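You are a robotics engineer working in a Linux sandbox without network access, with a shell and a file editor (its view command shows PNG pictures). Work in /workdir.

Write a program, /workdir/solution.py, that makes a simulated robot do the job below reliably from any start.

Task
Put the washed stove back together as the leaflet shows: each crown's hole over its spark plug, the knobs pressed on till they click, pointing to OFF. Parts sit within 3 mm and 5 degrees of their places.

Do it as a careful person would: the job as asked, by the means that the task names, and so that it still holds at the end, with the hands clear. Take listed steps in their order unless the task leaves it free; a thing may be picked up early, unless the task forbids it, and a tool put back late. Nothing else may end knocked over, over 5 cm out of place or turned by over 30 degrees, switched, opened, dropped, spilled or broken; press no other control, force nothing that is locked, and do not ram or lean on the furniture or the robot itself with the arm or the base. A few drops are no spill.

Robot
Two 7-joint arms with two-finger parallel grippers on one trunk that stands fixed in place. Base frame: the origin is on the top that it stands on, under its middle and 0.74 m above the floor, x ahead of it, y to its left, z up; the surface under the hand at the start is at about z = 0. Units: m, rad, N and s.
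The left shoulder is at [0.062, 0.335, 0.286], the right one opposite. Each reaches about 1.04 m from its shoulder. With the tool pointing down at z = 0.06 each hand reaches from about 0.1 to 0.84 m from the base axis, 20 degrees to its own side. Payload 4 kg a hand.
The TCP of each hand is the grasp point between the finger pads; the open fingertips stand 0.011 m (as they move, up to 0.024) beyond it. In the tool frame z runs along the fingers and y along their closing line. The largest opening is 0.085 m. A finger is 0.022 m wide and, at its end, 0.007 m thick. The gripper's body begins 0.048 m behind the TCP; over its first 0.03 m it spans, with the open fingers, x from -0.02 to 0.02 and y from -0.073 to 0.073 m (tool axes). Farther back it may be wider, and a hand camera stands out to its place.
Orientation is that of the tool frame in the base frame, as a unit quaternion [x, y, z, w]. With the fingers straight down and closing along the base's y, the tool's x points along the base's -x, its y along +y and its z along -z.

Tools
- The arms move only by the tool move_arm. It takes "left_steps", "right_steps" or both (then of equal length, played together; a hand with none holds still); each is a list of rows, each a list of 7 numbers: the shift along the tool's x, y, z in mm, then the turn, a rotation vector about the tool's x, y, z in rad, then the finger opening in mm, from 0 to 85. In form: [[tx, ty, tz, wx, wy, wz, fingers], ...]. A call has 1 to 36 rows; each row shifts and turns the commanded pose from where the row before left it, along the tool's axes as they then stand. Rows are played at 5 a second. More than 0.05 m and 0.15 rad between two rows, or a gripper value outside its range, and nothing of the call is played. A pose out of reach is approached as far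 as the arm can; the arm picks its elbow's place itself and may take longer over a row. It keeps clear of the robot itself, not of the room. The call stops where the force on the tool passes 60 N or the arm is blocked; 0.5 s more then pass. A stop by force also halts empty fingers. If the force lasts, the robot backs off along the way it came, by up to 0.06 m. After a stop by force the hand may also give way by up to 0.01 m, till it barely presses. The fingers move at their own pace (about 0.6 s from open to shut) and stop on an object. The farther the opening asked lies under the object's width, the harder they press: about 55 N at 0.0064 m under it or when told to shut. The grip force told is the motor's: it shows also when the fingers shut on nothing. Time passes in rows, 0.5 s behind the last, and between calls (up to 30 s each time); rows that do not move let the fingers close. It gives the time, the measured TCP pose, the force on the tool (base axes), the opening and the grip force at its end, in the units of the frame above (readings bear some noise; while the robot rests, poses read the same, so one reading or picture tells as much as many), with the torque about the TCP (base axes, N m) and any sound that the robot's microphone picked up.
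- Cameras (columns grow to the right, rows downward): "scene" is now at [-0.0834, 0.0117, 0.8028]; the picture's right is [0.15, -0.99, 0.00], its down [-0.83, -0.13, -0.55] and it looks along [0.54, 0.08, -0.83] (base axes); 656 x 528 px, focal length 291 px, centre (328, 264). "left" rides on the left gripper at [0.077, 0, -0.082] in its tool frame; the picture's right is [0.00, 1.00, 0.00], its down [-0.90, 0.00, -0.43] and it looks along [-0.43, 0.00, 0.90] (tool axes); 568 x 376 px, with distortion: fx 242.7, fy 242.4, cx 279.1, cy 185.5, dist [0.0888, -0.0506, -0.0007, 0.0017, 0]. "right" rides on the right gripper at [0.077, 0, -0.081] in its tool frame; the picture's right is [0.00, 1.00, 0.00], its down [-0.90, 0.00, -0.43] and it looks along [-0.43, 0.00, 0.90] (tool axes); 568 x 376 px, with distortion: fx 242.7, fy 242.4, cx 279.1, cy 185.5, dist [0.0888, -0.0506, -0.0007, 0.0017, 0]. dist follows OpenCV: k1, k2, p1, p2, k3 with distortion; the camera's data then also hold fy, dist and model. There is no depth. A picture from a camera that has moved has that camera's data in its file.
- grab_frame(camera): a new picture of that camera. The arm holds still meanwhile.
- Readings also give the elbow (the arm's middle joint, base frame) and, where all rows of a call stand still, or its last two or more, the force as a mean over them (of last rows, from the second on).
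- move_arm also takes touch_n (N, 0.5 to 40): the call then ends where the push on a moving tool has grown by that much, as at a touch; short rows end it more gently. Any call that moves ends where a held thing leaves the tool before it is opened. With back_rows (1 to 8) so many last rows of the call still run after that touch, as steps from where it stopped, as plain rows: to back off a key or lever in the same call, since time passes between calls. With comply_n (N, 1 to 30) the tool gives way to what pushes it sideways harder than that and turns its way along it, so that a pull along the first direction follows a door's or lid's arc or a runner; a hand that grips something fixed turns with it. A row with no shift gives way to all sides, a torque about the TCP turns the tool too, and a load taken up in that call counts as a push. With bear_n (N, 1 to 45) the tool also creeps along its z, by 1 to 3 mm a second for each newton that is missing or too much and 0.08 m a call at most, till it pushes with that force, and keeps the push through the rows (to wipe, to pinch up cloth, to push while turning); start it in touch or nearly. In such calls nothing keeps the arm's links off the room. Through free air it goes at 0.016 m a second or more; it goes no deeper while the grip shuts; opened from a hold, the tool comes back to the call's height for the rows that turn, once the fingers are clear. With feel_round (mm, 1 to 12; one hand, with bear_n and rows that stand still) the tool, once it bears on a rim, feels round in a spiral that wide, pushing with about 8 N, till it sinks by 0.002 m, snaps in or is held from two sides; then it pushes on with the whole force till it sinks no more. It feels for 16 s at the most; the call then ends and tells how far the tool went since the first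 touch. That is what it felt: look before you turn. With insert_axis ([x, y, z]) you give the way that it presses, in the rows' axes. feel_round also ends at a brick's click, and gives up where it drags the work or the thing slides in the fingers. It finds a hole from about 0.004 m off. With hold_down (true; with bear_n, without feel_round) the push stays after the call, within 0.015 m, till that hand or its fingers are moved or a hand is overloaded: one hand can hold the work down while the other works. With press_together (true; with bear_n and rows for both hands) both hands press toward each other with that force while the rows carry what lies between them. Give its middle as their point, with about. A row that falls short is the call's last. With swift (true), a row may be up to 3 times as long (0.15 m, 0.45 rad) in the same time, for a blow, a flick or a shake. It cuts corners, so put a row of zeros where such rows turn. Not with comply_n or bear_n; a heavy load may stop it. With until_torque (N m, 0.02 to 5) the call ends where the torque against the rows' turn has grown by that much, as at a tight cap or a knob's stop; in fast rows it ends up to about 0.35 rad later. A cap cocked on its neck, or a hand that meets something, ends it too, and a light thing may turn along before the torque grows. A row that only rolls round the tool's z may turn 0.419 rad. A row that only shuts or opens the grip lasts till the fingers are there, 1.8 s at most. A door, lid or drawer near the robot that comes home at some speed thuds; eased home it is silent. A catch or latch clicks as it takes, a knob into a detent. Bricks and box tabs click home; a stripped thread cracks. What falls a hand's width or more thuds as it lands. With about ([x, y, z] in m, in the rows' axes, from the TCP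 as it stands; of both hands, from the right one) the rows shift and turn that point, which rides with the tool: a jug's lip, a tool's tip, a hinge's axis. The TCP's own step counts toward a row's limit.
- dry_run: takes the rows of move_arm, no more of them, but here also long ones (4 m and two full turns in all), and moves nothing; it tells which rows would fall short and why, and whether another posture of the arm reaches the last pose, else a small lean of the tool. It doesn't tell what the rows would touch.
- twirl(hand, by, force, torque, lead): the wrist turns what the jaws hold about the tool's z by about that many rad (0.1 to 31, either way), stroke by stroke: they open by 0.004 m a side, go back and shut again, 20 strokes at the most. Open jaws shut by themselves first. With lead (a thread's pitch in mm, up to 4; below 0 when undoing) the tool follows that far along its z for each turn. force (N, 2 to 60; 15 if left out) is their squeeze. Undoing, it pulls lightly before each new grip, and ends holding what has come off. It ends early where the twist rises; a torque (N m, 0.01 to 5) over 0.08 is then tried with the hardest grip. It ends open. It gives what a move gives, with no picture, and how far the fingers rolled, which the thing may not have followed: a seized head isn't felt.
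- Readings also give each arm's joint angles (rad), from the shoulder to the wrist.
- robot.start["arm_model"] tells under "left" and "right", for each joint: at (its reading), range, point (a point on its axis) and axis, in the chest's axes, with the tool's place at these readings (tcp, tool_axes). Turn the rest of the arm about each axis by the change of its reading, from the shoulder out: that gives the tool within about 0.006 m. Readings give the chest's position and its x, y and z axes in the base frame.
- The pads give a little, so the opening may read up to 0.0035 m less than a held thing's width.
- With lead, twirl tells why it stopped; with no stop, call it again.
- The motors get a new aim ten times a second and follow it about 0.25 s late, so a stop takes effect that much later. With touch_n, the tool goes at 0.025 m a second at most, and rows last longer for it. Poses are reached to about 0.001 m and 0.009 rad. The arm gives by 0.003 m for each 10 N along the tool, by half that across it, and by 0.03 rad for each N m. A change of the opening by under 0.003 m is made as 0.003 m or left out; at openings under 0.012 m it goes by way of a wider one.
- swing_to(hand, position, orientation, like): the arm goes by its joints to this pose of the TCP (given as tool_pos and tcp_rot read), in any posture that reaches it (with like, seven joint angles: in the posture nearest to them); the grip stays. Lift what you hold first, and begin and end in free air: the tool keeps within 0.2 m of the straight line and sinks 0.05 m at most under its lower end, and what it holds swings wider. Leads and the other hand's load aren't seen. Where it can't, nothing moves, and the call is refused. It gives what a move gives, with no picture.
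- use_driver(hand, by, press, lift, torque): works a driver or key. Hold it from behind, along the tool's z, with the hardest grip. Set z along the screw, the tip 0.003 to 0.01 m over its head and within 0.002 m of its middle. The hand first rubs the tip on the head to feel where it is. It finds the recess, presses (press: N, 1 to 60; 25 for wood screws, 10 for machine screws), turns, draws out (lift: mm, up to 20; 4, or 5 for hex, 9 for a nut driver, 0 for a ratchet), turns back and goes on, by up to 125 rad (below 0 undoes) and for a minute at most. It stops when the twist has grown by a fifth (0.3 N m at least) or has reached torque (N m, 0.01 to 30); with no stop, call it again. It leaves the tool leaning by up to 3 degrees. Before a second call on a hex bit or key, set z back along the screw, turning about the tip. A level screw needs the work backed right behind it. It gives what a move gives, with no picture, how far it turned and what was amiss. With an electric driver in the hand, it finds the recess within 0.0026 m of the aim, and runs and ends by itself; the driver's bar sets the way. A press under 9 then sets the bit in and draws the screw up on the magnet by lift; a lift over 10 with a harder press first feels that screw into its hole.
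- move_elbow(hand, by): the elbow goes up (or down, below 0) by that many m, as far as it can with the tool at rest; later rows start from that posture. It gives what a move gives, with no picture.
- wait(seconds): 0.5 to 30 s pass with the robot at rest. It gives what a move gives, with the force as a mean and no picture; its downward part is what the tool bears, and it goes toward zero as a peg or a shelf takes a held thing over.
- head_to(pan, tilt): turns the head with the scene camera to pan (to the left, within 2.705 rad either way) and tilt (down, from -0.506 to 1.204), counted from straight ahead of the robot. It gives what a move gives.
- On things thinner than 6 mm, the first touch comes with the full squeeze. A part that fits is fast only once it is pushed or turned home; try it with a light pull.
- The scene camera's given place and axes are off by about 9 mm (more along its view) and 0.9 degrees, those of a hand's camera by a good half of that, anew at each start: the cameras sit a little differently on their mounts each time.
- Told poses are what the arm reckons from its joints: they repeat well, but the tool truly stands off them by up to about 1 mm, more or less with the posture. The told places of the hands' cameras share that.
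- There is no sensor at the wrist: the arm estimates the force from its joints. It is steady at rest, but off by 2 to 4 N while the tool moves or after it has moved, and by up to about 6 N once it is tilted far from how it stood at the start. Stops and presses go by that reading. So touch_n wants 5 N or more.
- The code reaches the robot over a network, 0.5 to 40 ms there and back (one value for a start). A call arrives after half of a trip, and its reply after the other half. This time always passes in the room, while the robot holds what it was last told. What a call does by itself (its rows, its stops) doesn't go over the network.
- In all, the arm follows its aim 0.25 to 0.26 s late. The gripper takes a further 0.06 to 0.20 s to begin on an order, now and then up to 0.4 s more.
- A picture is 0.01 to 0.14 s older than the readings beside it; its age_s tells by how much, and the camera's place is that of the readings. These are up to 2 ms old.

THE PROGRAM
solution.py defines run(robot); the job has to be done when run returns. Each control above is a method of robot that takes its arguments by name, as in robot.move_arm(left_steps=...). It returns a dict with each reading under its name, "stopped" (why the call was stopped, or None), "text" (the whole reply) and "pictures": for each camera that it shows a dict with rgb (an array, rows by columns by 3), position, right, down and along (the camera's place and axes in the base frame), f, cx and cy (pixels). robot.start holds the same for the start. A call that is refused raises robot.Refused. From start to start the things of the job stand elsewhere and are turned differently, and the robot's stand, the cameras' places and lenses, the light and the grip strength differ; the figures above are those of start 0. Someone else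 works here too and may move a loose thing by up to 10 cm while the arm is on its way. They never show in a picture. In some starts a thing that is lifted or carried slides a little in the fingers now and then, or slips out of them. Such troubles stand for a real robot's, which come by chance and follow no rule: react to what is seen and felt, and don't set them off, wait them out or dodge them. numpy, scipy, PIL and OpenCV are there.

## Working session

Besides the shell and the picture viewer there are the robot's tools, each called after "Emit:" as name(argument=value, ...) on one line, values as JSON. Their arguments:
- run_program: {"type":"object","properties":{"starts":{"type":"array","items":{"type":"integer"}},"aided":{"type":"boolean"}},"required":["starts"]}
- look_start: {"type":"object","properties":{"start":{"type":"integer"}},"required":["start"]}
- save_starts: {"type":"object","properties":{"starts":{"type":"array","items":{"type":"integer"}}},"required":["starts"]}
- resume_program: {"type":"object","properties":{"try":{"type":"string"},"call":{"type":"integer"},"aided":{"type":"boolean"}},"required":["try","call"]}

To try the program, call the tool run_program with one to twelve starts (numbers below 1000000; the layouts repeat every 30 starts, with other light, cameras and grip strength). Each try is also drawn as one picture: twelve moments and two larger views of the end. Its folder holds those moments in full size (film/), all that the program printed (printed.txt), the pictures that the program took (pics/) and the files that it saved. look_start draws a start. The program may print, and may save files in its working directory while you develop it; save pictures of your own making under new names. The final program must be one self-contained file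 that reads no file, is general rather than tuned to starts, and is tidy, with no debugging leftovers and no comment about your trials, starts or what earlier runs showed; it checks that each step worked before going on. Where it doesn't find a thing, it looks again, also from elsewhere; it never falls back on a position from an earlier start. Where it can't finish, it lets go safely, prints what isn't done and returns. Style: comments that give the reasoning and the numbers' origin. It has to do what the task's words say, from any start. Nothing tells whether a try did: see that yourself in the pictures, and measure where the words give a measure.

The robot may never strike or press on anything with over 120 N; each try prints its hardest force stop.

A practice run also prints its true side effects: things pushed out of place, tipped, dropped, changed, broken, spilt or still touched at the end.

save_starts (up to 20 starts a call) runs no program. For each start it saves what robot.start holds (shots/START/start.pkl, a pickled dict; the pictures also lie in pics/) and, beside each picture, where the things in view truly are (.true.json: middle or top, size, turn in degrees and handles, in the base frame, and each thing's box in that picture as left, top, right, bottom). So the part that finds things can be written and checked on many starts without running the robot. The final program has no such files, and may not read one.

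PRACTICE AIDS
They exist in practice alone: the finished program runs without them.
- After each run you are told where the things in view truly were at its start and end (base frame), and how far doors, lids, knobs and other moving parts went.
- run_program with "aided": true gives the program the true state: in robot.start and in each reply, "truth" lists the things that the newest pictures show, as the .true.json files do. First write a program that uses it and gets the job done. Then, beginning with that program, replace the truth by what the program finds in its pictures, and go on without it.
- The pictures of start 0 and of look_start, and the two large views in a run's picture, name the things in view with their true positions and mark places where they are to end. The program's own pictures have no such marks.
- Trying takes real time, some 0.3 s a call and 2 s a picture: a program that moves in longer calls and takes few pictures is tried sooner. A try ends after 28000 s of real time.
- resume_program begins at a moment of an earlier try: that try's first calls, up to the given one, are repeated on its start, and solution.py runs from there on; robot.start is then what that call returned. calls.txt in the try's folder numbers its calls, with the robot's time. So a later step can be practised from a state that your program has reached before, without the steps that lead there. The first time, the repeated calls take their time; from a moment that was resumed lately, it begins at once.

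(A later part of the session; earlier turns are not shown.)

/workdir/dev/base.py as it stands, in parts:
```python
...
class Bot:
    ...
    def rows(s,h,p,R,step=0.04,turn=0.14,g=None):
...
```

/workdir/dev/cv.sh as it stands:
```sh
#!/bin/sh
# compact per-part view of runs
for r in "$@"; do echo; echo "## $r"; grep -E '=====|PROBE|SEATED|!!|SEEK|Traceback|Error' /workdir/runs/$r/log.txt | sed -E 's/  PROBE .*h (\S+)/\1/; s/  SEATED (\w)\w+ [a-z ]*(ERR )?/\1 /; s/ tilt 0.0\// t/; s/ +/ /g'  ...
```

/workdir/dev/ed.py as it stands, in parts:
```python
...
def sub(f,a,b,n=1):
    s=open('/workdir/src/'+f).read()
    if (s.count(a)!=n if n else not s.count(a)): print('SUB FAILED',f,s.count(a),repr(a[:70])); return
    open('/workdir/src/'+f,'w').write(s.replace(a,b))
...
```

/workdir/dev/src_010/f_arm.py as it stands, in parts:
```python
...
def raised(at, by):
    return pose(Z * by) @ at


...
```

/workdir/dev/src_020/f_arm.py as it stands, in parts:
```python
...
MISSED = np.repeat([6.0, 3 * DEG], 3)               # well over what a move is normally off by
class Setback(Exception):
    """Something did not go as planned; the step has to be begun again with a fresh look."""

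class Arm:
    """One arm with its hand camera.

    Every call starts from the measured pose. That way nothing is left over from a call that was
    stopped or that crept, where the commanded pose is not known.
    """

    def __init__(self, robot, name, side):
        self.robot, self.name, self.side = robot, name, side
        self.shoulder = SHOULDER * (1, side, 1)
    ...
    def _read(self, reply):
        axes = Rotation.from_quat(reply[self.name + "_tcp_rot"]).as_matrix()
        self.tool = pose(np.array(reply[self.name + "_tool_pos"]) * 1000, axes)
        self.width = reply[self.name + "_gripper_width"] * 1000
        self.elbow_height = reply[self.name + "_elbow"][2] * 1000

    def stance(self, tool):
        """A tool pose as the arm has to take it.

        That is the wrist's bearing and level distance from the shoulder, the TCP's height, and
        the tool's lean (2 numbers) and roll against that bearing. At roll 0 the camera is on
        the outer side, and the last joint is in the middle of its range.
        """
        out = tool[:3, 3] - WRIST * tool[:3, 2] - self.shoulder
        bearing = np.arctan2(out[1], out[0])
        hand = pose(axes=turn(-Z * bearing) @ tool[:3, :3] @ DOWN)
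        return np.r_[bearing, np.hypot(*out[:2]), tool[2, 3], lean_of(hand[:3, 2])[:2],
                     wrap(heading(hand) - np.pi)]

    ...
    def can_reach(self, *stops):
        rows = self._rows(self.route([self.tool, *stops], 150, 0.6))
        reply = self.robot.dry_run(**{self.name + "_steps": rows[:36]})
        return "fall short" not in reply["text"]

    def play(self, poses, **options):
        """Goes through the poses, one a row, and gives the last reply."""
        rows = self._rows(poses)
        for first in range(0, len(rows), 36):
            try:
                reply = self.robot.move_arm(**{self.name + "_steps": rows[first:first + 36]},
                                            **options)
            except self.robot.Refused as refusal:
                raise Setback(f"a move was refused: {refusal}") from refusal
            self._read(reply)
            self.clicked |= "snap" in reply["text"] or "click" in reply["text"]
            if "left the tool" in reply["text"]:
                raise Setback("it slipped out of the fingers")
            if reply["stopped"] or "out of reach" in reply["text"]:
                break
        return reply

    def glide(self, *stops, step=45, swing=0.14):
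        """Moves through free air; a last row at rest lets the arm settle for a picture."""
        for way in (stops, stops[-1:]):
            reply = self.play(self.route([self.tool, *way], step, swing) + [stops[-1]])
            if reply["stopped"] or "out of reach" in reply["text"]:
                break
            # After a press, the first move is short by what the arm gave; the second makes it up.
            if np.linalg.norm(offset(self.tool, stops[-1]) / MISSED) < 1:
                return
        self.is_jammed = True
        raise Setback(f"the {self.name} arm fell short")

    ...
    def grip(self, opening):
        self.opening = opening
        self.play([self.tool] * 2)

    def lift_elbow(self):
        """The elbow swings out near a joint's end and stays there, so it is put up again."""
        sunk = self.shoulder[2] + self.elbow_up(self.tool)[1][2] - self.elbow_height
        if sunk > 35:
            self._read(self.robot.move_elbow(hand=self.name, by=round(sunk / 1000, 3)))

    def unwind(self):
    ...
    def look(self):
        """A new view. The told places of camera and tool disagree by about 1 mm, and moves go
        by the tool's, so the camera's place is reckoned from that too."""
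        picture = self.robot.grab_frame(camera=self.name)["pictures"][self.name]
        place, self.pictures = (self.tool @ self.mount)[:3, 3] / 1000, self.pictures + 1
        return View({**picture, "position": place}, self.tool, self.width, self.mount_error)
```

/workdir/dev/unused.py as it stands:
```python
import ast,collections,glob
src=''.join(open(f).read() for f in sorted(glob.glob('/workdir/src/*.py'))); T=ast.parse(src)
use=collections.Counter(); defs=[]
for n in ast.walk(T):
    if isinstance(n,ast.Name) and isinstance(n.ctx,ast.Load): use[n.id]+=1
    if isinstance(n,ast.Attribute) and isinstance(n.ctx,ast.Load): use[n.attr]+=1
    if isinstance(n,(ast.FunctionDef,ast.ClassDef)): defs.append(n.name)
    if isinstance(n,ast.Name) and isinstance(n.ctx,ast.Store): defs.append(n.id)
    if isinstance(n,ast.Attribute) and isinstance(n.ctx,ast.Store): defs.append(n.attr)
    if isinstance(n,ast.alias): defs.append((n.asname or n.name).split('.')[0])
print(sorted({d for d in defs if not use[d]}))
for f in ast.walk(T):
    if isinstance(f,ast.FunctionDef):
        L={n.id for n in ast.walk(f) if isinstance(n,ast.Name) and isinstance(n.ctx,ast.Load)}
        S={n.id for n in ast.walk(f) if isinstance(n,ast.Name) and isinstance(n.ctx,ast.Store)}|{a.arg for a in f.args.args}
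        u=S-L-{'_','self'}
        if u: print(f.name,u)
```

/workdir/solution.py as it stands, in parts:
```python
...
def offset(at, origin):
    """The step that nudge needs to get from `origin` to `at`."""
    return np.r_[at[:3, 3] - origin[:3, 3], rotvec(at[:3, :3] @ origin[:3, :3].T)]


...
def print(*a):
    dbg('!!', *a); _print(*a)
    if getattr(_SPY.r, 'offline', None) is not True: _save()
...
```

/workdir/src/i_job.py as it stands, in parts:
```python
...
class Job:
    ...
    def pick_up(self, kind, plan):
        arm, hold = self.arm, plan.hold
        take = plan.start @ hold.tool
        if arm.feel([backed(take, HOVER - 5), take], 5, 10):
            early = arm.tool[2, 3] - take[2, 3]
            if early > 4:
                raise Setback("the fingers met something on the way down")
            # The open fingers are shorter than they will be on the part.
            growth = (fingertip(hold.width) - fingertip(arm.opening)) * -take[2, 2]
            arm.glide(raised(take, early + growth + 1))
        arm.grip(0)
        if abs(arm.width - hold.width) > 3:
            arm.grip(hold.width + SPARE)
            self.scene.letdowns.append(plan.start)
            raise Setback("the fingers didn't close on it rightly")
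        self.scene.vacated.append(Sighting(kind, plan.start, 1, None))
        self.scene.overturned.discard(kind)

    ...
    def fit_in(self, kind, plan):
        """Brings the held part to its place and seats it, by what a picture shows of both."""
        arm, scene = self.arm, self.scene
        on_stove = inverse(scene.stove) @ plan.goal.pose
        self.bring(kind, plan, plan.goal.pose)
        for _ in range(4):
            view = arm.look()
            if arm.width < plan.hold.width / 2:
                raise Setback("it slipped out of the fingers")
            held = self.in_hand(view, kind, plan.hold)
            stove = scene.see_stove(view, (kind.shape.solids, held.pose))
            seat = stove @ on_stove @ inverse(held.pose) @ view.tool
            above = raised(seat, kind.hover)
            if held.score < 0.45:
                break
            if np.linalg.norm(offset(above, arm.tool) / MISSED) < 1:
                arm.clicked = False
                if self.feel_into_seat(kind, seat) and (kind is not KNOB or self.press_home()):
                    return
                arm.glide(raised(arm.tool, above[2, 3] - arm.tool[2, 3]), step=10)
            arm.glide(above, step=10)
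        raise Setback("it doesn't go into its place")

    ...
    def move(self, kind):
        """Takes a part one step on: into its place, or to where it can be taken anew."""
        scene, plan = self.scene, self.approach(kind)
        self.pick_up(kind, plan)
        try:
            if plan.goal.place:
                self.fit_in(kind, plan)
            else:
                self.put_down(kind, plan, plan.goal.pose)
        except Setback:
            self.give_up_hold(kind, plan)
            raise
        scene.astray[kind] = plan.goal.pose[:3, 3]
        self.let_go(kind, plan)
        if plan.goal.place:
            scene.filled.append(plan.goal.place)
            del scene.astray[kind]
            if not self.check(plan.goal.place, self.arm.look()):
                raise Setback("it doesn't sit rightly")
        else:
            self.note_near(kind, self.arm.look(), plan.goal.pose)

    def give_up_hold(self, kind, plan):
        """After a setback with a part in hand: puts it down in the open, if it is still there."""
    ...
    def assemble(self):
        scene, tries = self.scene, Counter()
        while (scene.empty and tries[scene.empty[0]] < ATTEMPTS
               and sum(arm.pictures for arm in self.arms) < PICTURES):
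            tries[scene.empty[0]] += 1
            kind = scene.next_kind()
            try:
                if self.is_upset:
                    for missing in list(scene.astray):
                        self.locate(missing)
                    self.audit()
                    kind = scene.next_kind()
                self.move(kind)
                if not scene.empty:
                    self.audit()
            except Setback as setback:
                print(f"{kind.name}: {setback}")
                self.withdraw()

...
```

```bash
cd /workdir; awk '/===== large crown/,/===== ring/' runs/020_start93/log.txt | cut -c1-200 | grep -v "^#.*touch_n" | head -50; grep -n -B8 "two looks" runs/020_start93/log.txt | cut -c1-220
```

```text
===== large crown t147.7
  PLAN large crown 165 c0.0 left pitch 0 w26.5 roll 3->-13 goal [397.5 215.6 72.2 h-47.4 t0.1] 
#78 move_arm r t151.9 n17  [ 309.7 -593.6  227. ] F [-0.2, 1.5, 0.6] w 69.2 q [-30, 13, 20, 108, -6, 60, 7] ["right joints allow a turn about the tool's z of: [4.363, -3.142]"]
#79 move_arm l t153.4 n5  [322.2 455.3 134.1] F [-1.4, 1.9, 2.1] w 85.1 q [-33, 15, -8, 128, 1, 38, 10] ["left joints allow a turn about the tool's z of: [4.363, -4.887]"]
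#80 pic left
  LOOSE knob [233, -371, 7] 0.97; small cap [266, -189, 14] 0.96; medium cap [270, -279, 16] 0.96; centre cap [520, 365, 14] 0.95; *ring [285, 516, 15] 0.95; knob [380, -370, 6] 0.93; medium trivet [5
  MEASURE large crown 1 [340.3 384.1 8.8 h-15.0 t0.0] s0.85 n381 ERR [0.3 0.1 0.8] dh 0.0 tilt 0.0/0 from (-0.6 -1.0 -1.5 | 0.7 -0.5 -14.7)
  PLAN large crown 144 c0.0 left pitch 0 w26.5 roll 5->2 goal [397.4 216.1 72.5 h-47.1 t0.2] 
#82 move_arm l t155.4 n3  [340.3 384.3  95.1] F [-1.0, 2.4, 0.7] w 40.9 q [-17, 20, -7, 133, 5, 28, -9] ["left joints allow a turn about the tool's z of: [4.538, -4.363]"]
#83 pic left
  MEASURE large crown 2 [339.9 383.9 8.5 h-15.0 t0.0] s0.84 n704 ERR [-0.1 -0.1  0.5] dh 0.0 tilt 0.0/0 from (-0.3 -0.2 -0.3 | 0.0 0.0 -0.0)
#85 move_arm l t159.1 n2  [340.  383.9  60.2] F [-0.8, 1.2, 2.1] w 26.9 q [-15, 26, -5, 135, 7, 20, -11] ["left joints allow a turn about the tool's z of: [4.538, -4.363]"]
#86 move_arm l t162.4 n14  [396.7 215.6 154. ] F [0.4, 2.5, 0.1] w 26.9 q [2, 20, -21, 116, 10, 45, -12] ["left joints allow a turn about the tool's z of: [4.363, -4.363]"]
#87 pic left
  INHAND large crown (-0.1 0.3 0.2 | 0.3 0.1 0.4) s0.76 n289 ERR [-0.4 -0.9  0.4] dh 0.5 tilt 0.5/0
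  STOVE (-0.1 -0.1 -0.2 | -0.1 0.1 0.1)
  PROBE (-0.0 -0.3 7.4 | 0.2 -0.0 -0.4) h 7.38
  PROBE (-0.4 0.2 7.8 | 0.1 -0.0 0.1) h 7.78
  PROBE (-0.2 -0.5 7.8 | -0.0 0.0 0.2) h 7.78
  PROBE (1.0 -0.3 7.7 | -0.3 -0.1 0.1) h 7.68
  PROBE (0.6 0.4 7.6 | 0.1 -0.1 -0.4) h 7.58
  PROBE (-0.2 1.0 7.5 | 0.1 -0.1 0.1) h 7.48
  PROBE (-0.9 0.4 7.4 | 0.1 0.3 0.1) h 7.38
  PROBE (-1.1 -1.0 7.7 | -0.0 0.1 -0.0) h 7.68
  PROBE (0.8 -1.4 7.9 | -0.4 -0.0 -0.1) h 7.88
  PROBE (2.0 -0.3 7.5 | -0.1 -0.7 0.2) h 7.48
  PROBE (0.1 1.8 8.8 | 0.5 0.0 0.2) h 8.78
  PROBE (-0.7 1.5 7.9 | 0.3 0.2 -0.0) h 7.88
  PROBE (-2.8 0.1 7.6 | 0.0 0.5 -0.5) h 7.58
  PROBE (0.8 -0.8 7.7 | -0.3 -0.3 0.2) h 7.68
#102 move_arm l t202.2 n4  [398.9 214.6 153.5] F [0.1, 2.8, -2.3] w 25.2 q [2, 20, -20, 116, 9, 45, -11] ["left joints allow a turn about the tool's z of: [4.363, -4.363]"]
#103 move_arm l t203.1 n2  [397.4 216.3 153.8] F [0.8, 2.9, -3.1] w 25.2 q [2, 20, -20, 116, 9, 46, -11] ["left joints allow a turn about the tool's z of: [4.363, -4.363]"]
#104 pic left
  INHAND large crown (-0.7 -0.1 6.3 | 0.9 -1.2 -0.2) s0.78 n296 ERR [-0.3 -0.9  0.1] dh 0.3 tilt 1.7/2
  STOVE (-0.2 -0.3 -0.3 | -0.1 0.1 0.1)
#105 move_arm l t204.1 n2  [397.  217.8 160.1] F [0.4, 1.9, -2.8] w 25.2 q [1, 18, -21, 117, 8, 45, -9] ["left joints allow a turn about the tool's z of: [4.363, -4.363]"]
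#106 pic left
  INHAND large crown (-0.8 -0.3 6.2 | 0.9 -1.2 -0.2) s0.78 n297 ERR [0.3 0.  0.5] dh 0.3 tilt 0.1/0
  STOVE (0.1 0.1 -0.1 | -0.2 0.1 0.1)
  PROBE (0.8 -0.8 1.5 | 0.1 -0.0 -0.1) h 1.54
#108 move_arm l t209.6 n2  [397.8 216.2 131.1] F [-0.6, 1.7, 2.8] w 40.9 q [2, 22, -20, 119, 10, 39, -11] ["left joints allow a turn about the tool's z of: [4.363, -4.363]"]
#109 move_arm l t210.9 n4  [396.5 215.8 181.6] F [-0.9, 1.9, 0.4] w 40.9 q [1, 16, -21, 115, 7, 49, -8] ["left joints allow a turn about the tool's z of: [4.363, -4.363]"]
#110 pic left
  STOVE (-0.0 0.1 0.2 | -0.2 0.0 0.1)
  MEASURE large crown 1 [398.1 215.4 73.7 h-47.2 t0.0] s0.79 n346 ERR [ 0.1 -0.6  0.7] dh -0.2 tilt 0.0/0 from (0.7 -0.6 1.2 | -0.0 0.1 -0.1)
  INSEAT large crown 1 s0.79 n346 (0.7 -0.6 1.2 | -0.0 0.1 -0.1)
  SEATED True large crown ERR [-0.8  0.5 -0.8] dh -0.1 tilt 0.0/0
===== ring t210.9
47-#39 move_arm l t76.4 n31  [ 280.8 -198.8  118.8] F [-1.4, 1.4, 1.2] w 85.1 q [51, 50, -33, 73, 28, 65, -11] ["left joints allow a turn about the tool's z of: [3.665, -3.84]"]
48-#40 pic left
49-  LOOSE *medium cap [271, -280, 17] 0.96; centre cap [520, 365, 14] 0.95; knob [233, -371, 6] 0.94; *small cap [267, -189, 14] 0.93; large crown [340, 385, 10] 0.92; ring [286, 516, 17] 0.92; large trivet [476, 585, 5
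50-  MEASURE small crown 1 [346.1 -178.6 8.1 h-15.9 t0.0] s0.79 n205 ERR [ 0.1 -0.6 -0. ] dh 0.1 tilt 0.0/0 from (0.3 -0.2 0.3 | -0.3 -0.4 -15.9)
51-  PLAN small crown 104 c0.2 left pitch 0 w47.2 roll -15->19 goal [404.1 84.2 72.5 h42.9 t0.2] 
52-#42 move_arm l t78.0 n3  [ 346.7 -178.2   73.3] F [-0.6, 2.3, 1.2] w 61.3 q [45, 54, -32, 73, 30, 61, -5] ["left joints allow a turn about the tool's z of: [3.491, -3.84]"]
53-#43 pic left
54-  MEASURE small crown 2 [346.6 -177.9 7.2 h-16.0 t0.0] s0.43 n410 ERR [17.6 25.1 -0.9] dh 0.0 tilt 0.0/0 from (0.5 0.7 -0.9 | 0.0 0.0 -0.0)
55:!! small crown: the two looks at it disagree
```

```bash
cd /workdir; for r in runs/020_start*; do echo -n "$(basename $r) "; W=400 sh dev/cv.sh $(basename $r) | grep -v AUDIT | sed -E 's/SEEK.*TRUE \[[^]]*\] h\S+ t\S+//' | awk '{n=0; for(i=1;i<=NF;i++){ if($i=="T"||$i=="F")break; if($i ~ /^-?[0-9]+\.[0-9][0-9]$/) n++}; if(n>2||/ F /) printf "[%s %s: %d probes] ", $1,$2,n}'; echo; done; cat dev/st.py | head -30
```

```text
020_start41 [ring t134.9: 10 probes] 
020_start60 [ring t155.9: 3 probes] [knob t361.9: 3 probes] [knob t397.1: 6 probes] 
020_start70 [knob t325.3: 5 probes] 
020_start73 
020_start77 
020_start78 [small cap: 3 probes] [knob t340.9: 4 probes] 
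020_start80 [ring t139.2: 9 probes] 
020_start82 [ring t139.0: 15 probes] 
020_start91 [ring t135.9: 4 probes] [knob t357.7: 3 probes] [knob t388.1: 6 probes] 
020_start93 [large crown: 15 probes] [knob t455.4: 4 probes] 
020_start94 [centre cap: 6 probes] [knob t337.0: 5 probes] 
020_start96 [ring t146.4: 10 probes] [small cap: 6 probes] 
import re,sys,glob,numpy as np,collections
np.set_printoptions(precision=1,suppress=True,linewidth=200)
fl=lambda s:[float(x) for x in re.findall(r'-?\d+\.?\d*',s)]
S=collections.defaultdict(list)
for f in sorted(glob.glob(f'/workdir/runs/{sys.argv[1]}_*/log.txt')):
    st=f.split('start')[1].split('/')[0]; n=0; pitch=None
    for l in open(f):
        if l.startswith('#'): n=int(l[1:].split()[0])
        m=re.search(r'PLAN .*pitch (-?\d+)',l)
        if m: pitch=int(m[1])
        m=re.match(r'  INHAND (.*?) \((.*?)\) s(\S+) n(\d+) ERR \[(.*?)\] dh (\S+) tilt (\S+)/(\S+)',l)
        if m:
            o=np.array(fl(m[2]));e=np.array(fl(m[5])); S['H '+m[1]].append([*e,float(m[6]),float(m[3]),int(m[4])])
            if abs(o[:3]).max()>1.5 or abs(o[3:]).max()>2.5 or float(m[3])<0.6 or abs(e[:2]).max()>2.5 or float(m[8])>2: print(st,n,'p',pitch,l.strip()[7:])
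        m=re.match(r'  MEASURE (.*?) (\d) \[.*?\] s(\S+) n(\d+) ERR \[(.*?)\] dh (\S+) tilt (\S+)/(\S+)',l)
        if m and m[2]=='2':
            e=np.array(fl(m[5])); S['M '+m[1]].append([*e,float(m[6]),float(m[3]),int(m[4])])
            if abs(e).max()>3 or abs(float(m[6]))>3 or float(m[3])<0.7 or abs(float(m[7])-float(m[8]))>3: print(st,n,l.strip())
for k in sorted(S):
    a=np.array(S[k]); print(f'{k:16}',len(a),'med',np.median(a,0).round(2).tolist(),'mad',(1.5*np.median(abs(a-np.median(a,0)),0)).round(1)[:4])
```

```bash
cd /workdir; for s in 41 80 82 96; do echo "## $s"; awk '/===== ring/,/===== centre/' runs/020_start$s/log.txt | grep -E "INHAND|STOVE|PROBE|SEATED|PLAN" | cut -c1-130 | sed -E 's/ +/ /g; s/\|[^)]*\)/)/' | tr '\n' ';' | cut -c1-1100; echo; done; for s in 60 70 91 94; do echo "## $s"; awk '/===== knob/,/===== AUDIT/' runs/020_start$s/log.txt | grep -E "=====|INHAND|PROBE|SEATED|PLAN" | cut -c1-130 | sed -E 's/ +/ /g; s/\|[^)]*\)/)/; s/goal \[[^]]*\]//' | tr '\n' ';' | sed 's/=====/\n/g' | cut -c1-520; echo; done
```

```text
## 41
 PLAN ring 396 c0.0 left pitch 0 w21.1 roll -2->-0 goal [379.3 212.0 95.3 h-28.5 t0.1] ; PLAN ring 370 c0.0 left pitch 0 w21.1 roll -2->-0 goal [379.3 212.0 95.3 h-28.5 t0.1] ; INHAND ring (-1.1 0.4 -0.1 ) s0.93 n52 ERR [-0.3 0.2 0.4] dh -0.0 tilt 0.4/0; STOVE (-0.0 0.0 0.1 ); PROBE (-0.3 -1.0 0.7 ) h 0.66; PROBE (0.5 0.3 -0.0 ) h -0.04; PROBE (-0.5 0.2 0.5 ) h 0.46; PROBE (0.1 -0.1 0.5 ) h 0.46; PROBE (0.4 -0.3 -0.0 ) h -0.04; PROBE (-0.1 -0.1 -0.1 ) h -0.14; PROBE (0.1 0.3 -0.1 ) h -0.14; PROBE (0.0 0.1 0.4 ) h 0.36; PROBE (0.3 0.2 1.4 ) h 1.36; PROBE (0.1 -0.4 -0.2 ) h -0.24; STOVE (0.0 -0.2 0.1 ); SEATED True ring ERR [ 0.1 -1.2 -0.1] dh -0.0 tilt 0.0/0;

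## 80
 PLAN ring 325 c0.0 left pitch 0 w21.1 roll -3->-1 goal [349.3 310.7 95.2 h3.1 t0.1] ; PLAN ring 325 c0.0 left pitch 0 w21.1 roll -3->-1 goal [349.3 310.7 95.2 h3.1 t0.1] ; INHAND ring (0.5 -0.1 -0.1 ) s0.82 n53 ERR [ 0.3 -0.3 0.8] dh -0.0 tilt 0.4/0; STOVE (-0.0 -0.2 0.0 ); PROBE (0.7 0.7 0.9 ) h 0.90; PROBE (-0.2 0.2 0.7 ) h 0.70; PROBE (-0.1 -0.3 0.5 ) h 0.50; PROBE (-0.1 0.1 0.4 ) h 0.40; PROBE (0.6 -0.2 0.7 ) h 0.70; PROBE (0.2 0.5 -0.0 ) h -0.00; PROBE (-0.4 0.2 -0.0 ) h -0.00; PROBE (0.5 -0.6 1.7 ) h 1.70; PROBE (-0.2 0.4 0.1 ) h 0.10; STOVE (0.1 -0.1 -0.1 ); SEATED True ring ERR [ 1.9 0.5 -0.1] dh 0.0 tilt 0.0/0;

## 82
 PLAN ring 365 c0.6 left pitch 8 w21.1 roll -19->4 goal [315.3 205.3 95.0 h-14.3 t0.1] ; PLAN ring 326 c0.5 left pitch 8 w21.1 roll -6->4 goal [315.3 205.3 95.0 h-14.3 t0.1] ; INHAND ring (-1.6 0.1 -0.4 ) s0.91 n52 ERR [ 0.1 -0.8 0.7] dh 0.0 tilt 0.5/0; STOVE (-0.3 0.0 0.1 ); PROBE (-0.6 0.5 2.1 ) h 2.07; PROBE (0.2 0.1 1.6 ) h 1.57; PROBE (-0.5 0.2 1.7 ) h 1.67; PROBE (0.6 -0.6 1.9 ) h 1.87; PROBE (-0.1 0.3 1.6 ) h 1.57; PROBE (0.0 0.1 1.8 ) h 1.77; PROBE (-1.0 -0.1 1.7 ) h 1.67; PROBE (0.3 0.2 2.2 ) h 2.17; PROBE (-0.4 -0.8 2.1 ) h 2.07; PROBE (0.1 0.4 2.0 ) h 1.97; PROBE (0.2 -0.1 1.6 ) h 1.57; PROBE (-0.1 0.6 2.1 ) h 2.07; PROBE (-0.3 -0.6 2.3 ) h 2.27; PROBE (-0.4 0.3 2.2 ) h 2.17; PROBE (0.3 0.7 1.7 ) h 1.67; STOVE (-0.1 0.1 0.0 ); SEATED True ring ERR [-0.2 1.4 -0.1] dh 0.0 tilt 0.0/0;

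## 96
 PLAN ring 433 c0.0 left pitch 0 w21.1 roll -2->-5 goal [394.0 205.9 95.1 h-32.8 t0.1] ; PLAN ring 379 c0.0 left pitch 0 w21.1 roll -3->-5 goal [394.0 205.9 95.1 h-32.8 t0.1] ; INHAND ring (0.4 0.3 0.3 ) s0.78 n54 ERR [-0.1 0.5 0. ] dh -0.0 tilt 0.3/0; STOVE (-0.1 -0.0 0.1 ); PROBE (-0.5 0.1 0.9 ) h 0.91; PROBE (0.3 -0.2 0.1 ) h 0.11; PROBE (0.3 0.0 0.1 ) h 0.11; PROBE (-0.7 0.6 0.3 ) h 0.31; PROBE (1.3 -0.9 0.1 ) h 0.11; PROBE (-0.6 0.5 -0.2 ) h -0.19; PROBE (-0.0 0.2 0.1 ) h 0.11; PROBE (0.5 -0.4 0.5 ) h 0.51; PROBE (-0.1 0.1 1.5 ) h 1.51; PROBE (-0.1 0.2 -0.2 ) h -0.19; STOVE (-0.0 0.1 0.2 ); SEATED True ring ERR [ 0.2 0.3 -0.1] dh 0.0 tilt 0.0/0;

## 60

 knob t336.1; PLAN knob 818 c13.3 left pitch 40 w12.5 roll 18->-37  STOPOVER; PLAN knob 824 c13.3 left pitch 40 w12.5 roll 18->-37  STOPOVER;
 knob t361.9; PLAN knob 101 c0.4 right pitch 0 w12.5 roll 11->-54  ; PLAN knob 50 c0.4 right pitch 0 w12.5 roll 10->-54  ; INHAND knob (-1.4 0.2 0.2 ) s0.60 n39 ERR [-0.4 -0.3 -0.8] dh -0.2 tilt 0.5/1; PROBE (0.4 0.3 8.6 ) h 8.64; PROBE (0.1 -0.0 9.5 ) h 9.54; PROBE (-1.0 -1.2 -0.1 ) h -0.06; SEATED True knob ERR [ 0. 0.8 -0.9] dh -0.3 tilt 0.0/0;
 knob t397.1; PLAN knob 18 c4.4 right pitch 8 w34 roll 14->25  ; PLAN knob 12 c6.5 right pitch 16 w34 roll 14->23  ; INHAND knob (0.2 0.3 -0.0 ) s0.96 n40 ERR [ 0.5 -2.1 -2. ] dh -0.5 tilt 2.4/0; PROBE (0.9 0.1 8.5 ) h 8.45; PROBE (-0.8 0.2 7.7 ) h 7.65; PROBE (0.4 0.1 9.6 ) h 9.55; PROBE (0.4 0.1 9.5 ) h 9.45; PROBE (0.6 0.2 8.6 ) h 8.55; PROBE (0.4 0.9 0.3 ) h 0.25; SEATED True knob ERR [ 0.5 0.8 -0.9] dh -1.3 tilt 0.0/0;
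 knob t440.2; PLAN knob 13 c1.6 right pitch 0 w12.5 roll 36->-69  ; PLAN knob 13 c1.6 right pitch 0 w12.5 roll 37->-69  ; INHAND knob (0.3 -0.0 -0.4 ) s0.93 n39 ERR [-0.6 0. -0.8] dh 0.5 tilt 0.5/0; PROBE (-0.1 0.2 -0.4 ) h -0.43; SEATED True knob ERR [ 0.7 0.7 -0.9] dh -0.3 tilt 0.0/0;
 AUDIT t470.2;

## 70

 knob t303.0; PLAN knob 647 c16.0 left pitch 40 w36 roll 7->-6  STOPOVER; PLAN knob 579 c15.5 left pitch 40 w36 roll 1->3  STOPOVER;
 knob t325.3; PLAN knob 30 c1.9 left pitch 8 w12.5 roll 53->46  ; PLAN knob 37 c1.9 left pitch 8 w12.5 roll 56->46  ; INHAND knob (-1.2 0.0 -0.5 ) s0.89 n39 ERR [-0.8 -0.3 -0.7] dh -0.6 tilt 0.9/0; PROBE (0.3 -0.4 8.1 ) h 8.08; PROBE (0.1 -0.1 9.7 ) h 9.68; PROBE (-0.2 -0.4 9.2 ) h 9.18; PROBE (0.3 -0.1 8.8 ) h 8.78; PROBE (0.8 0.2 0.2 ) h 0.18; SEATED True knob ERR [ 0.6 -0.4 -0.9] dh -0.6 tilt 0.0/0;
 knob t375.1; PLAN knob 15 c7.2 left pitch 8 w34 roll 77->-23  ; PLAN knob 13 c7.3 left pitch 8 w34 roll 77->-23  ; INHAND knob (-0.4 0.2 2.9 ) s0.96 n41 ERR [-0.8 0.8 -1.7] dh 0.1 tilt 2.1/1; INHAND knob (-0.3 0.1 3.0 ) s0.98 n41 ERR [-0.4 0.8 -2.1] dh 0.2 tilt 0.3/2; PROBE (-0.4 0.3 -0.2 ) h -0.15; SEATED True knob ERR [-0.4 -0.3 -0.9] dh 0.4 tilt 0.0/0;
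 knob t400.5; PLAN knob 12 c4.3 right pitch 0 w12.5 roll -14->-74  ; PLAN knob 11 c4.3 right pitch 0 w12.5 roll -14->-74  ; INHAND knob (-0.1 -0.0 7.9 ) s0.72 n41 ERR [-0.6 0.1 -0.2] dh -0.2 tilt 1.7/1; INHAND knob (-0.3 0.0 7.9 ) s0.82 n41 ERR [-0.6 -0.1 -0.5] dh -0.2 tilt 0.2/1; PROBE (0.3 0.4 1.3 ) h 1.32; SEATED True knob ERR [-0.1 -0.8 -0.9] dh -0.4 tilt 0.0/0;
 AUDIT t435.1;

## 91

 knob t312.4; PLAN knob 1026 c13.1 left pitch 32 w34 roll -4->26  STOPOVER; PLAN knob 1028 c13.3 left pitch 32 w34 roll -4->26  STOPOVER;
 knob t332.7; PLAN knob 103 c0.4 left pitch 0 w12.5 roll -49->31  ; PLAN knob 52 c0.4 left pitch 0 w12.5 roll -48->31  ; INHAND knob (-0.0 -0.0 -0.6 ) s0.94 n39 ERR [-1.5 -0. -0.3] dh -0.0 tilt 0.5/0; PROBE (-0.2 -0.2 0.3 ) h 0.26; SEATED True knob ERR [ 0.1 0.2 -0.9] dh 0.1 tilt 0.0/0;
 knob t357.7; PLAN knob 19 c6.6 left pitch 8 w34 roll 66->-27  ; PLAN knob 15 c6.7 left pitch 8 w34 roll 68->-27  ; INHAND knob (-0.2 0.1 0.8 ) s0.98 n42 ERR [-0.4 2.2 -1.2] dh 0.5 tilt 3.0/0; INHAND knob (-0.4 -0.0 0.8 ) s0.96 n42 ERR [-0.3 2.9 -1.3] dh 0.7 tilt 0.5/3; PROBE (-0.1 -0.3 8.0 ) h 7.96; PROBE (0.3 -0.4 9.1 ) h 9.06; PROBE (-0.4 -0.2 0.2 ) h 0.16; SEATED True knob ERR [ 0.8 0.3 -0.9] dh 1.1 tilt 0.0/0;
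 knob t388.1; PLAN knob 20 c1.7 right pitch 0 w12.5 roll 101->-61  ; PLAN knob 17 c1.7 right pitch 0 w12.5 roll 100->-61  ; INHAND knob (-0.6 -0.4 -0.2 ) s0.89 n39 ERR [-0.3 0.1 -0.8] dh 0.0 tilt 0.6/0; PROBE (0.0 -0.1 7.8 ) h 7.77; PROBE (0.9 -0.0 10.1 ) h 10.07; PROBE (-1.2 -0.5 7.9 ) h 7.87; PROBE (0.3 -0.3 7.8 ) h 7.77; PROBE (0.5 0.8 7.9 ) h 7.87; PROBE (-0.0 0.8 -0.6 ) h -0.63; SEATED True knob ERR [ 0.5 0.6 -0.9] dh -0.1 tilt 0.0/0;
 AUDIT t435.0;

## 94

 knob t316.1; PLAN knob 926 c12.3 left pitch 32 w34 roll -10->-33  STOPOVER; PLAN knob 923 c12.6 left pitch 32 w34 roll -10->-33  STOPOVER;
 knob t337.0; PLAN knob 142 c0.3 left pitch 0 w12.5 roll 40->30  ; PLAN knob 70 c0.3 left pitch 0 w12.5 roll 38->30  ; INHAND knob (-1.2 0.4 1.0 ) s0.90 n39 ERR [-1. -0.6 -0.8] dh -0.5 tilt 0.2/0; PROBE (0.7 0.1 8.6 ) h 8.59; PROBE (-0.7 -0.2 9.2 ) h 9.19; PROBE (0.9 -0.6 9.8 ) h 9.79; PROBE (0.3 -0.4 8.7 ) h 8.69; PROBE (0.8 0.1 0.5 ) h 0.49; SEATED True knob ERR [ 0.4 0.9 -0.9] dh -0.5 tilt 0.0/0;
 knob t368.4; PLAN knob 37 c0.4 right pitch 0 w12.5 roll 28->-52  ; PLAN knob 31 c0.4 right pitch 0 w12.5 roll 28->-52  ; INHAND knob (-0.6 0.2 -1.0 ) s0.54 n39 ERR [-0.5 0.8 0. ] dh -0.4 tilt 0.6/1; PROBE (0.4 -0.2 0.7 ) h 0.74; SEATED True knob ERR [ 0. -0.1 -0.9] dh -0.6 tilt 0.0/0;
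 knob t395.0; PLAN knob 1070 c13.5 right pitch 16 w36 roll -71->-13  STOPOVER; PLAN knob 27 c1.8 right pitch 0 w34 roll -44->29  ; INHAND knob (-0.4 0.3 1.0 ) s0.91 n40 ERR [ 0.3 0.2 -0.8] dh 0.1 tilt 0.3/1; PROBE (0.3 -0.0 0.2 ) h 0.15; SEATED True knob ERR [ 0.2 -0.1 -0.9] dh -0.6 tilt 0.0/0;
 AUDIT t428.3;
```

```bash
cd /workdir/dev; python3 - <<'E'
from ed import *
sub('i_job.py','''            arm.glide(raised(take, early + growth + 1))
        arm.grip(0)
''','''            arm.glide(raised(take, early + growth + 1))
        elif not arm.is_at(take):
            raise Setback("the arm fell short of it")
        arm.grip(0)
''')
sub('i_job.py','''            if np.linalg.norm(offset(above, arm.tool) / MISSED) < 1:
''','''            if arm.is_at(above):
''')
sub('f_arm.py','''            if np.linalg.norm(offset(self.tool, stops[-1]) / MISSED) < 1:
''','''            if self.is_at(stops[-1]):
''')
sub('f_arm.py','''    def stance(self, tool):
''','''    def _call(self, control, **arguments):
        try:
            return control(**arguments)
        except self.robot.Refused as refusal:
            raise Setback(f"a call was refused: {refusal}") from refusal

    def is_at(self, tool):
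        return np.linalg.norm(offset(self.tool, tool) / MISSED) < 1

    def stance(self, tool):
''')
sub('f_arm.py','''        reply = self.robot.dry_run(**{self.name + "_steps": rows[:36]})
''','''        reply = self._call(self.robot.dry_run, **{self.name + "_steps": rows[:36]})
''')
sub('f_arm.py','''            try:
                reply = self.robot.move_arm(**{self.name + "_steps": rows[first:first + 36]},
                                            **options)
            except self.robot.Refused as refusal:
                raise Setback(f"a move was refused: {refusal}") from refusal
''','''            steps = {self.name + "_steps": rows[first:first + 36]}
            reply = self._call(self.robot.move_arm, **steps, **options)
''')
sub('f_arm.py','''            self._read(self.robot.move_elbow(hand=self.name, by=round(sunk / 1000, 3)))
''','''            with contextlib.suppress(self.robot.Refused):
                self._read(self.robot.move_elbow(hand=self.name, by=round(sunk / 1000, 3)))
''')
sub('f_arm.py','''        picture = self.robot.grab_frame(camera=self.name)["pictures"][self.name]
''','''        picture = self._call(self.robot.grab_frame, camera=self.name)["pictures"][self.name]
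''')
sub('f_arm.py','''class Arm:
''','''# A picture that shows next to nothing can leave a fit without a solution; that is a setback too.
SETBACKS = Setback, ArithmeticError, ValueError


class Arm:
''')
sub('i_job.py','''        except Setback:
            self.give_up_hold(kind, plan)
''','''        except SETBACKS:
            self.give_up_hold(kind, plan)
''')
sub('i_job.py','''            except Setback as setback:
                print(f"{kind.name}: {setback}")
''','''            except SETBACKS as setback:
                print(f"{kind.name}: {setback}")
''')
sub('i_job.py','''        except Setback as setback:
            print(f"stopped: {setback}")
''','''        except SETBACKS as setback:
            print(f"stopped: {setback}")
''')
E
python3 unused.py; awk 'length>100{print FILENAME": "FNR": "length}' ../src/*.py; cd ..; sed -n '/def assemble/,$p' src/i_job.py; sh dev/build.sh clean; grep -n -i -E "trial|run [0-9]|start [0-9]|debug|open\(|truth" solution.py
```

```text
['_', '__init__', '__post_init__']
    def assemble(self):
        scene, tries = self.scene, Counter()
        while (scene.empty and tries[scene.empty[0]] < ATTEMPTS
               and sum(arm.pictures for arm in self.arms) < PICTURES):
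            tries[scene.empty[0]] += 1
            kind = scene.next_kind()
            try:
                if self.is_upset:
                    for missing in list(scene.astray):
                        self.locate(missing)
                    self.audit()
                    kind = scene.next_kind()
                self.move(kind)
                if not scene.empty:
                    self.audit()
            except SETBACKS as setback:
                print(f"{kind.name}: {setback}")
                self.withdraw()

    def run(self):
        try:
            self.prepare()
            self.assemble()
            self.travel(self.arm.rest)
        except SETBACKS as setback:
            print(f"stopped: {setback}")
            with contextlib.suppress(Setback):
                self.withdraw()
        if self.scene.empty:
            print("not in place:", ", ".join(place.kind.name for place in self.scene.empty))
        else:
            print("the stove is put together")


def run(robot):
    Job(robot).run()
2113 solution.py
```

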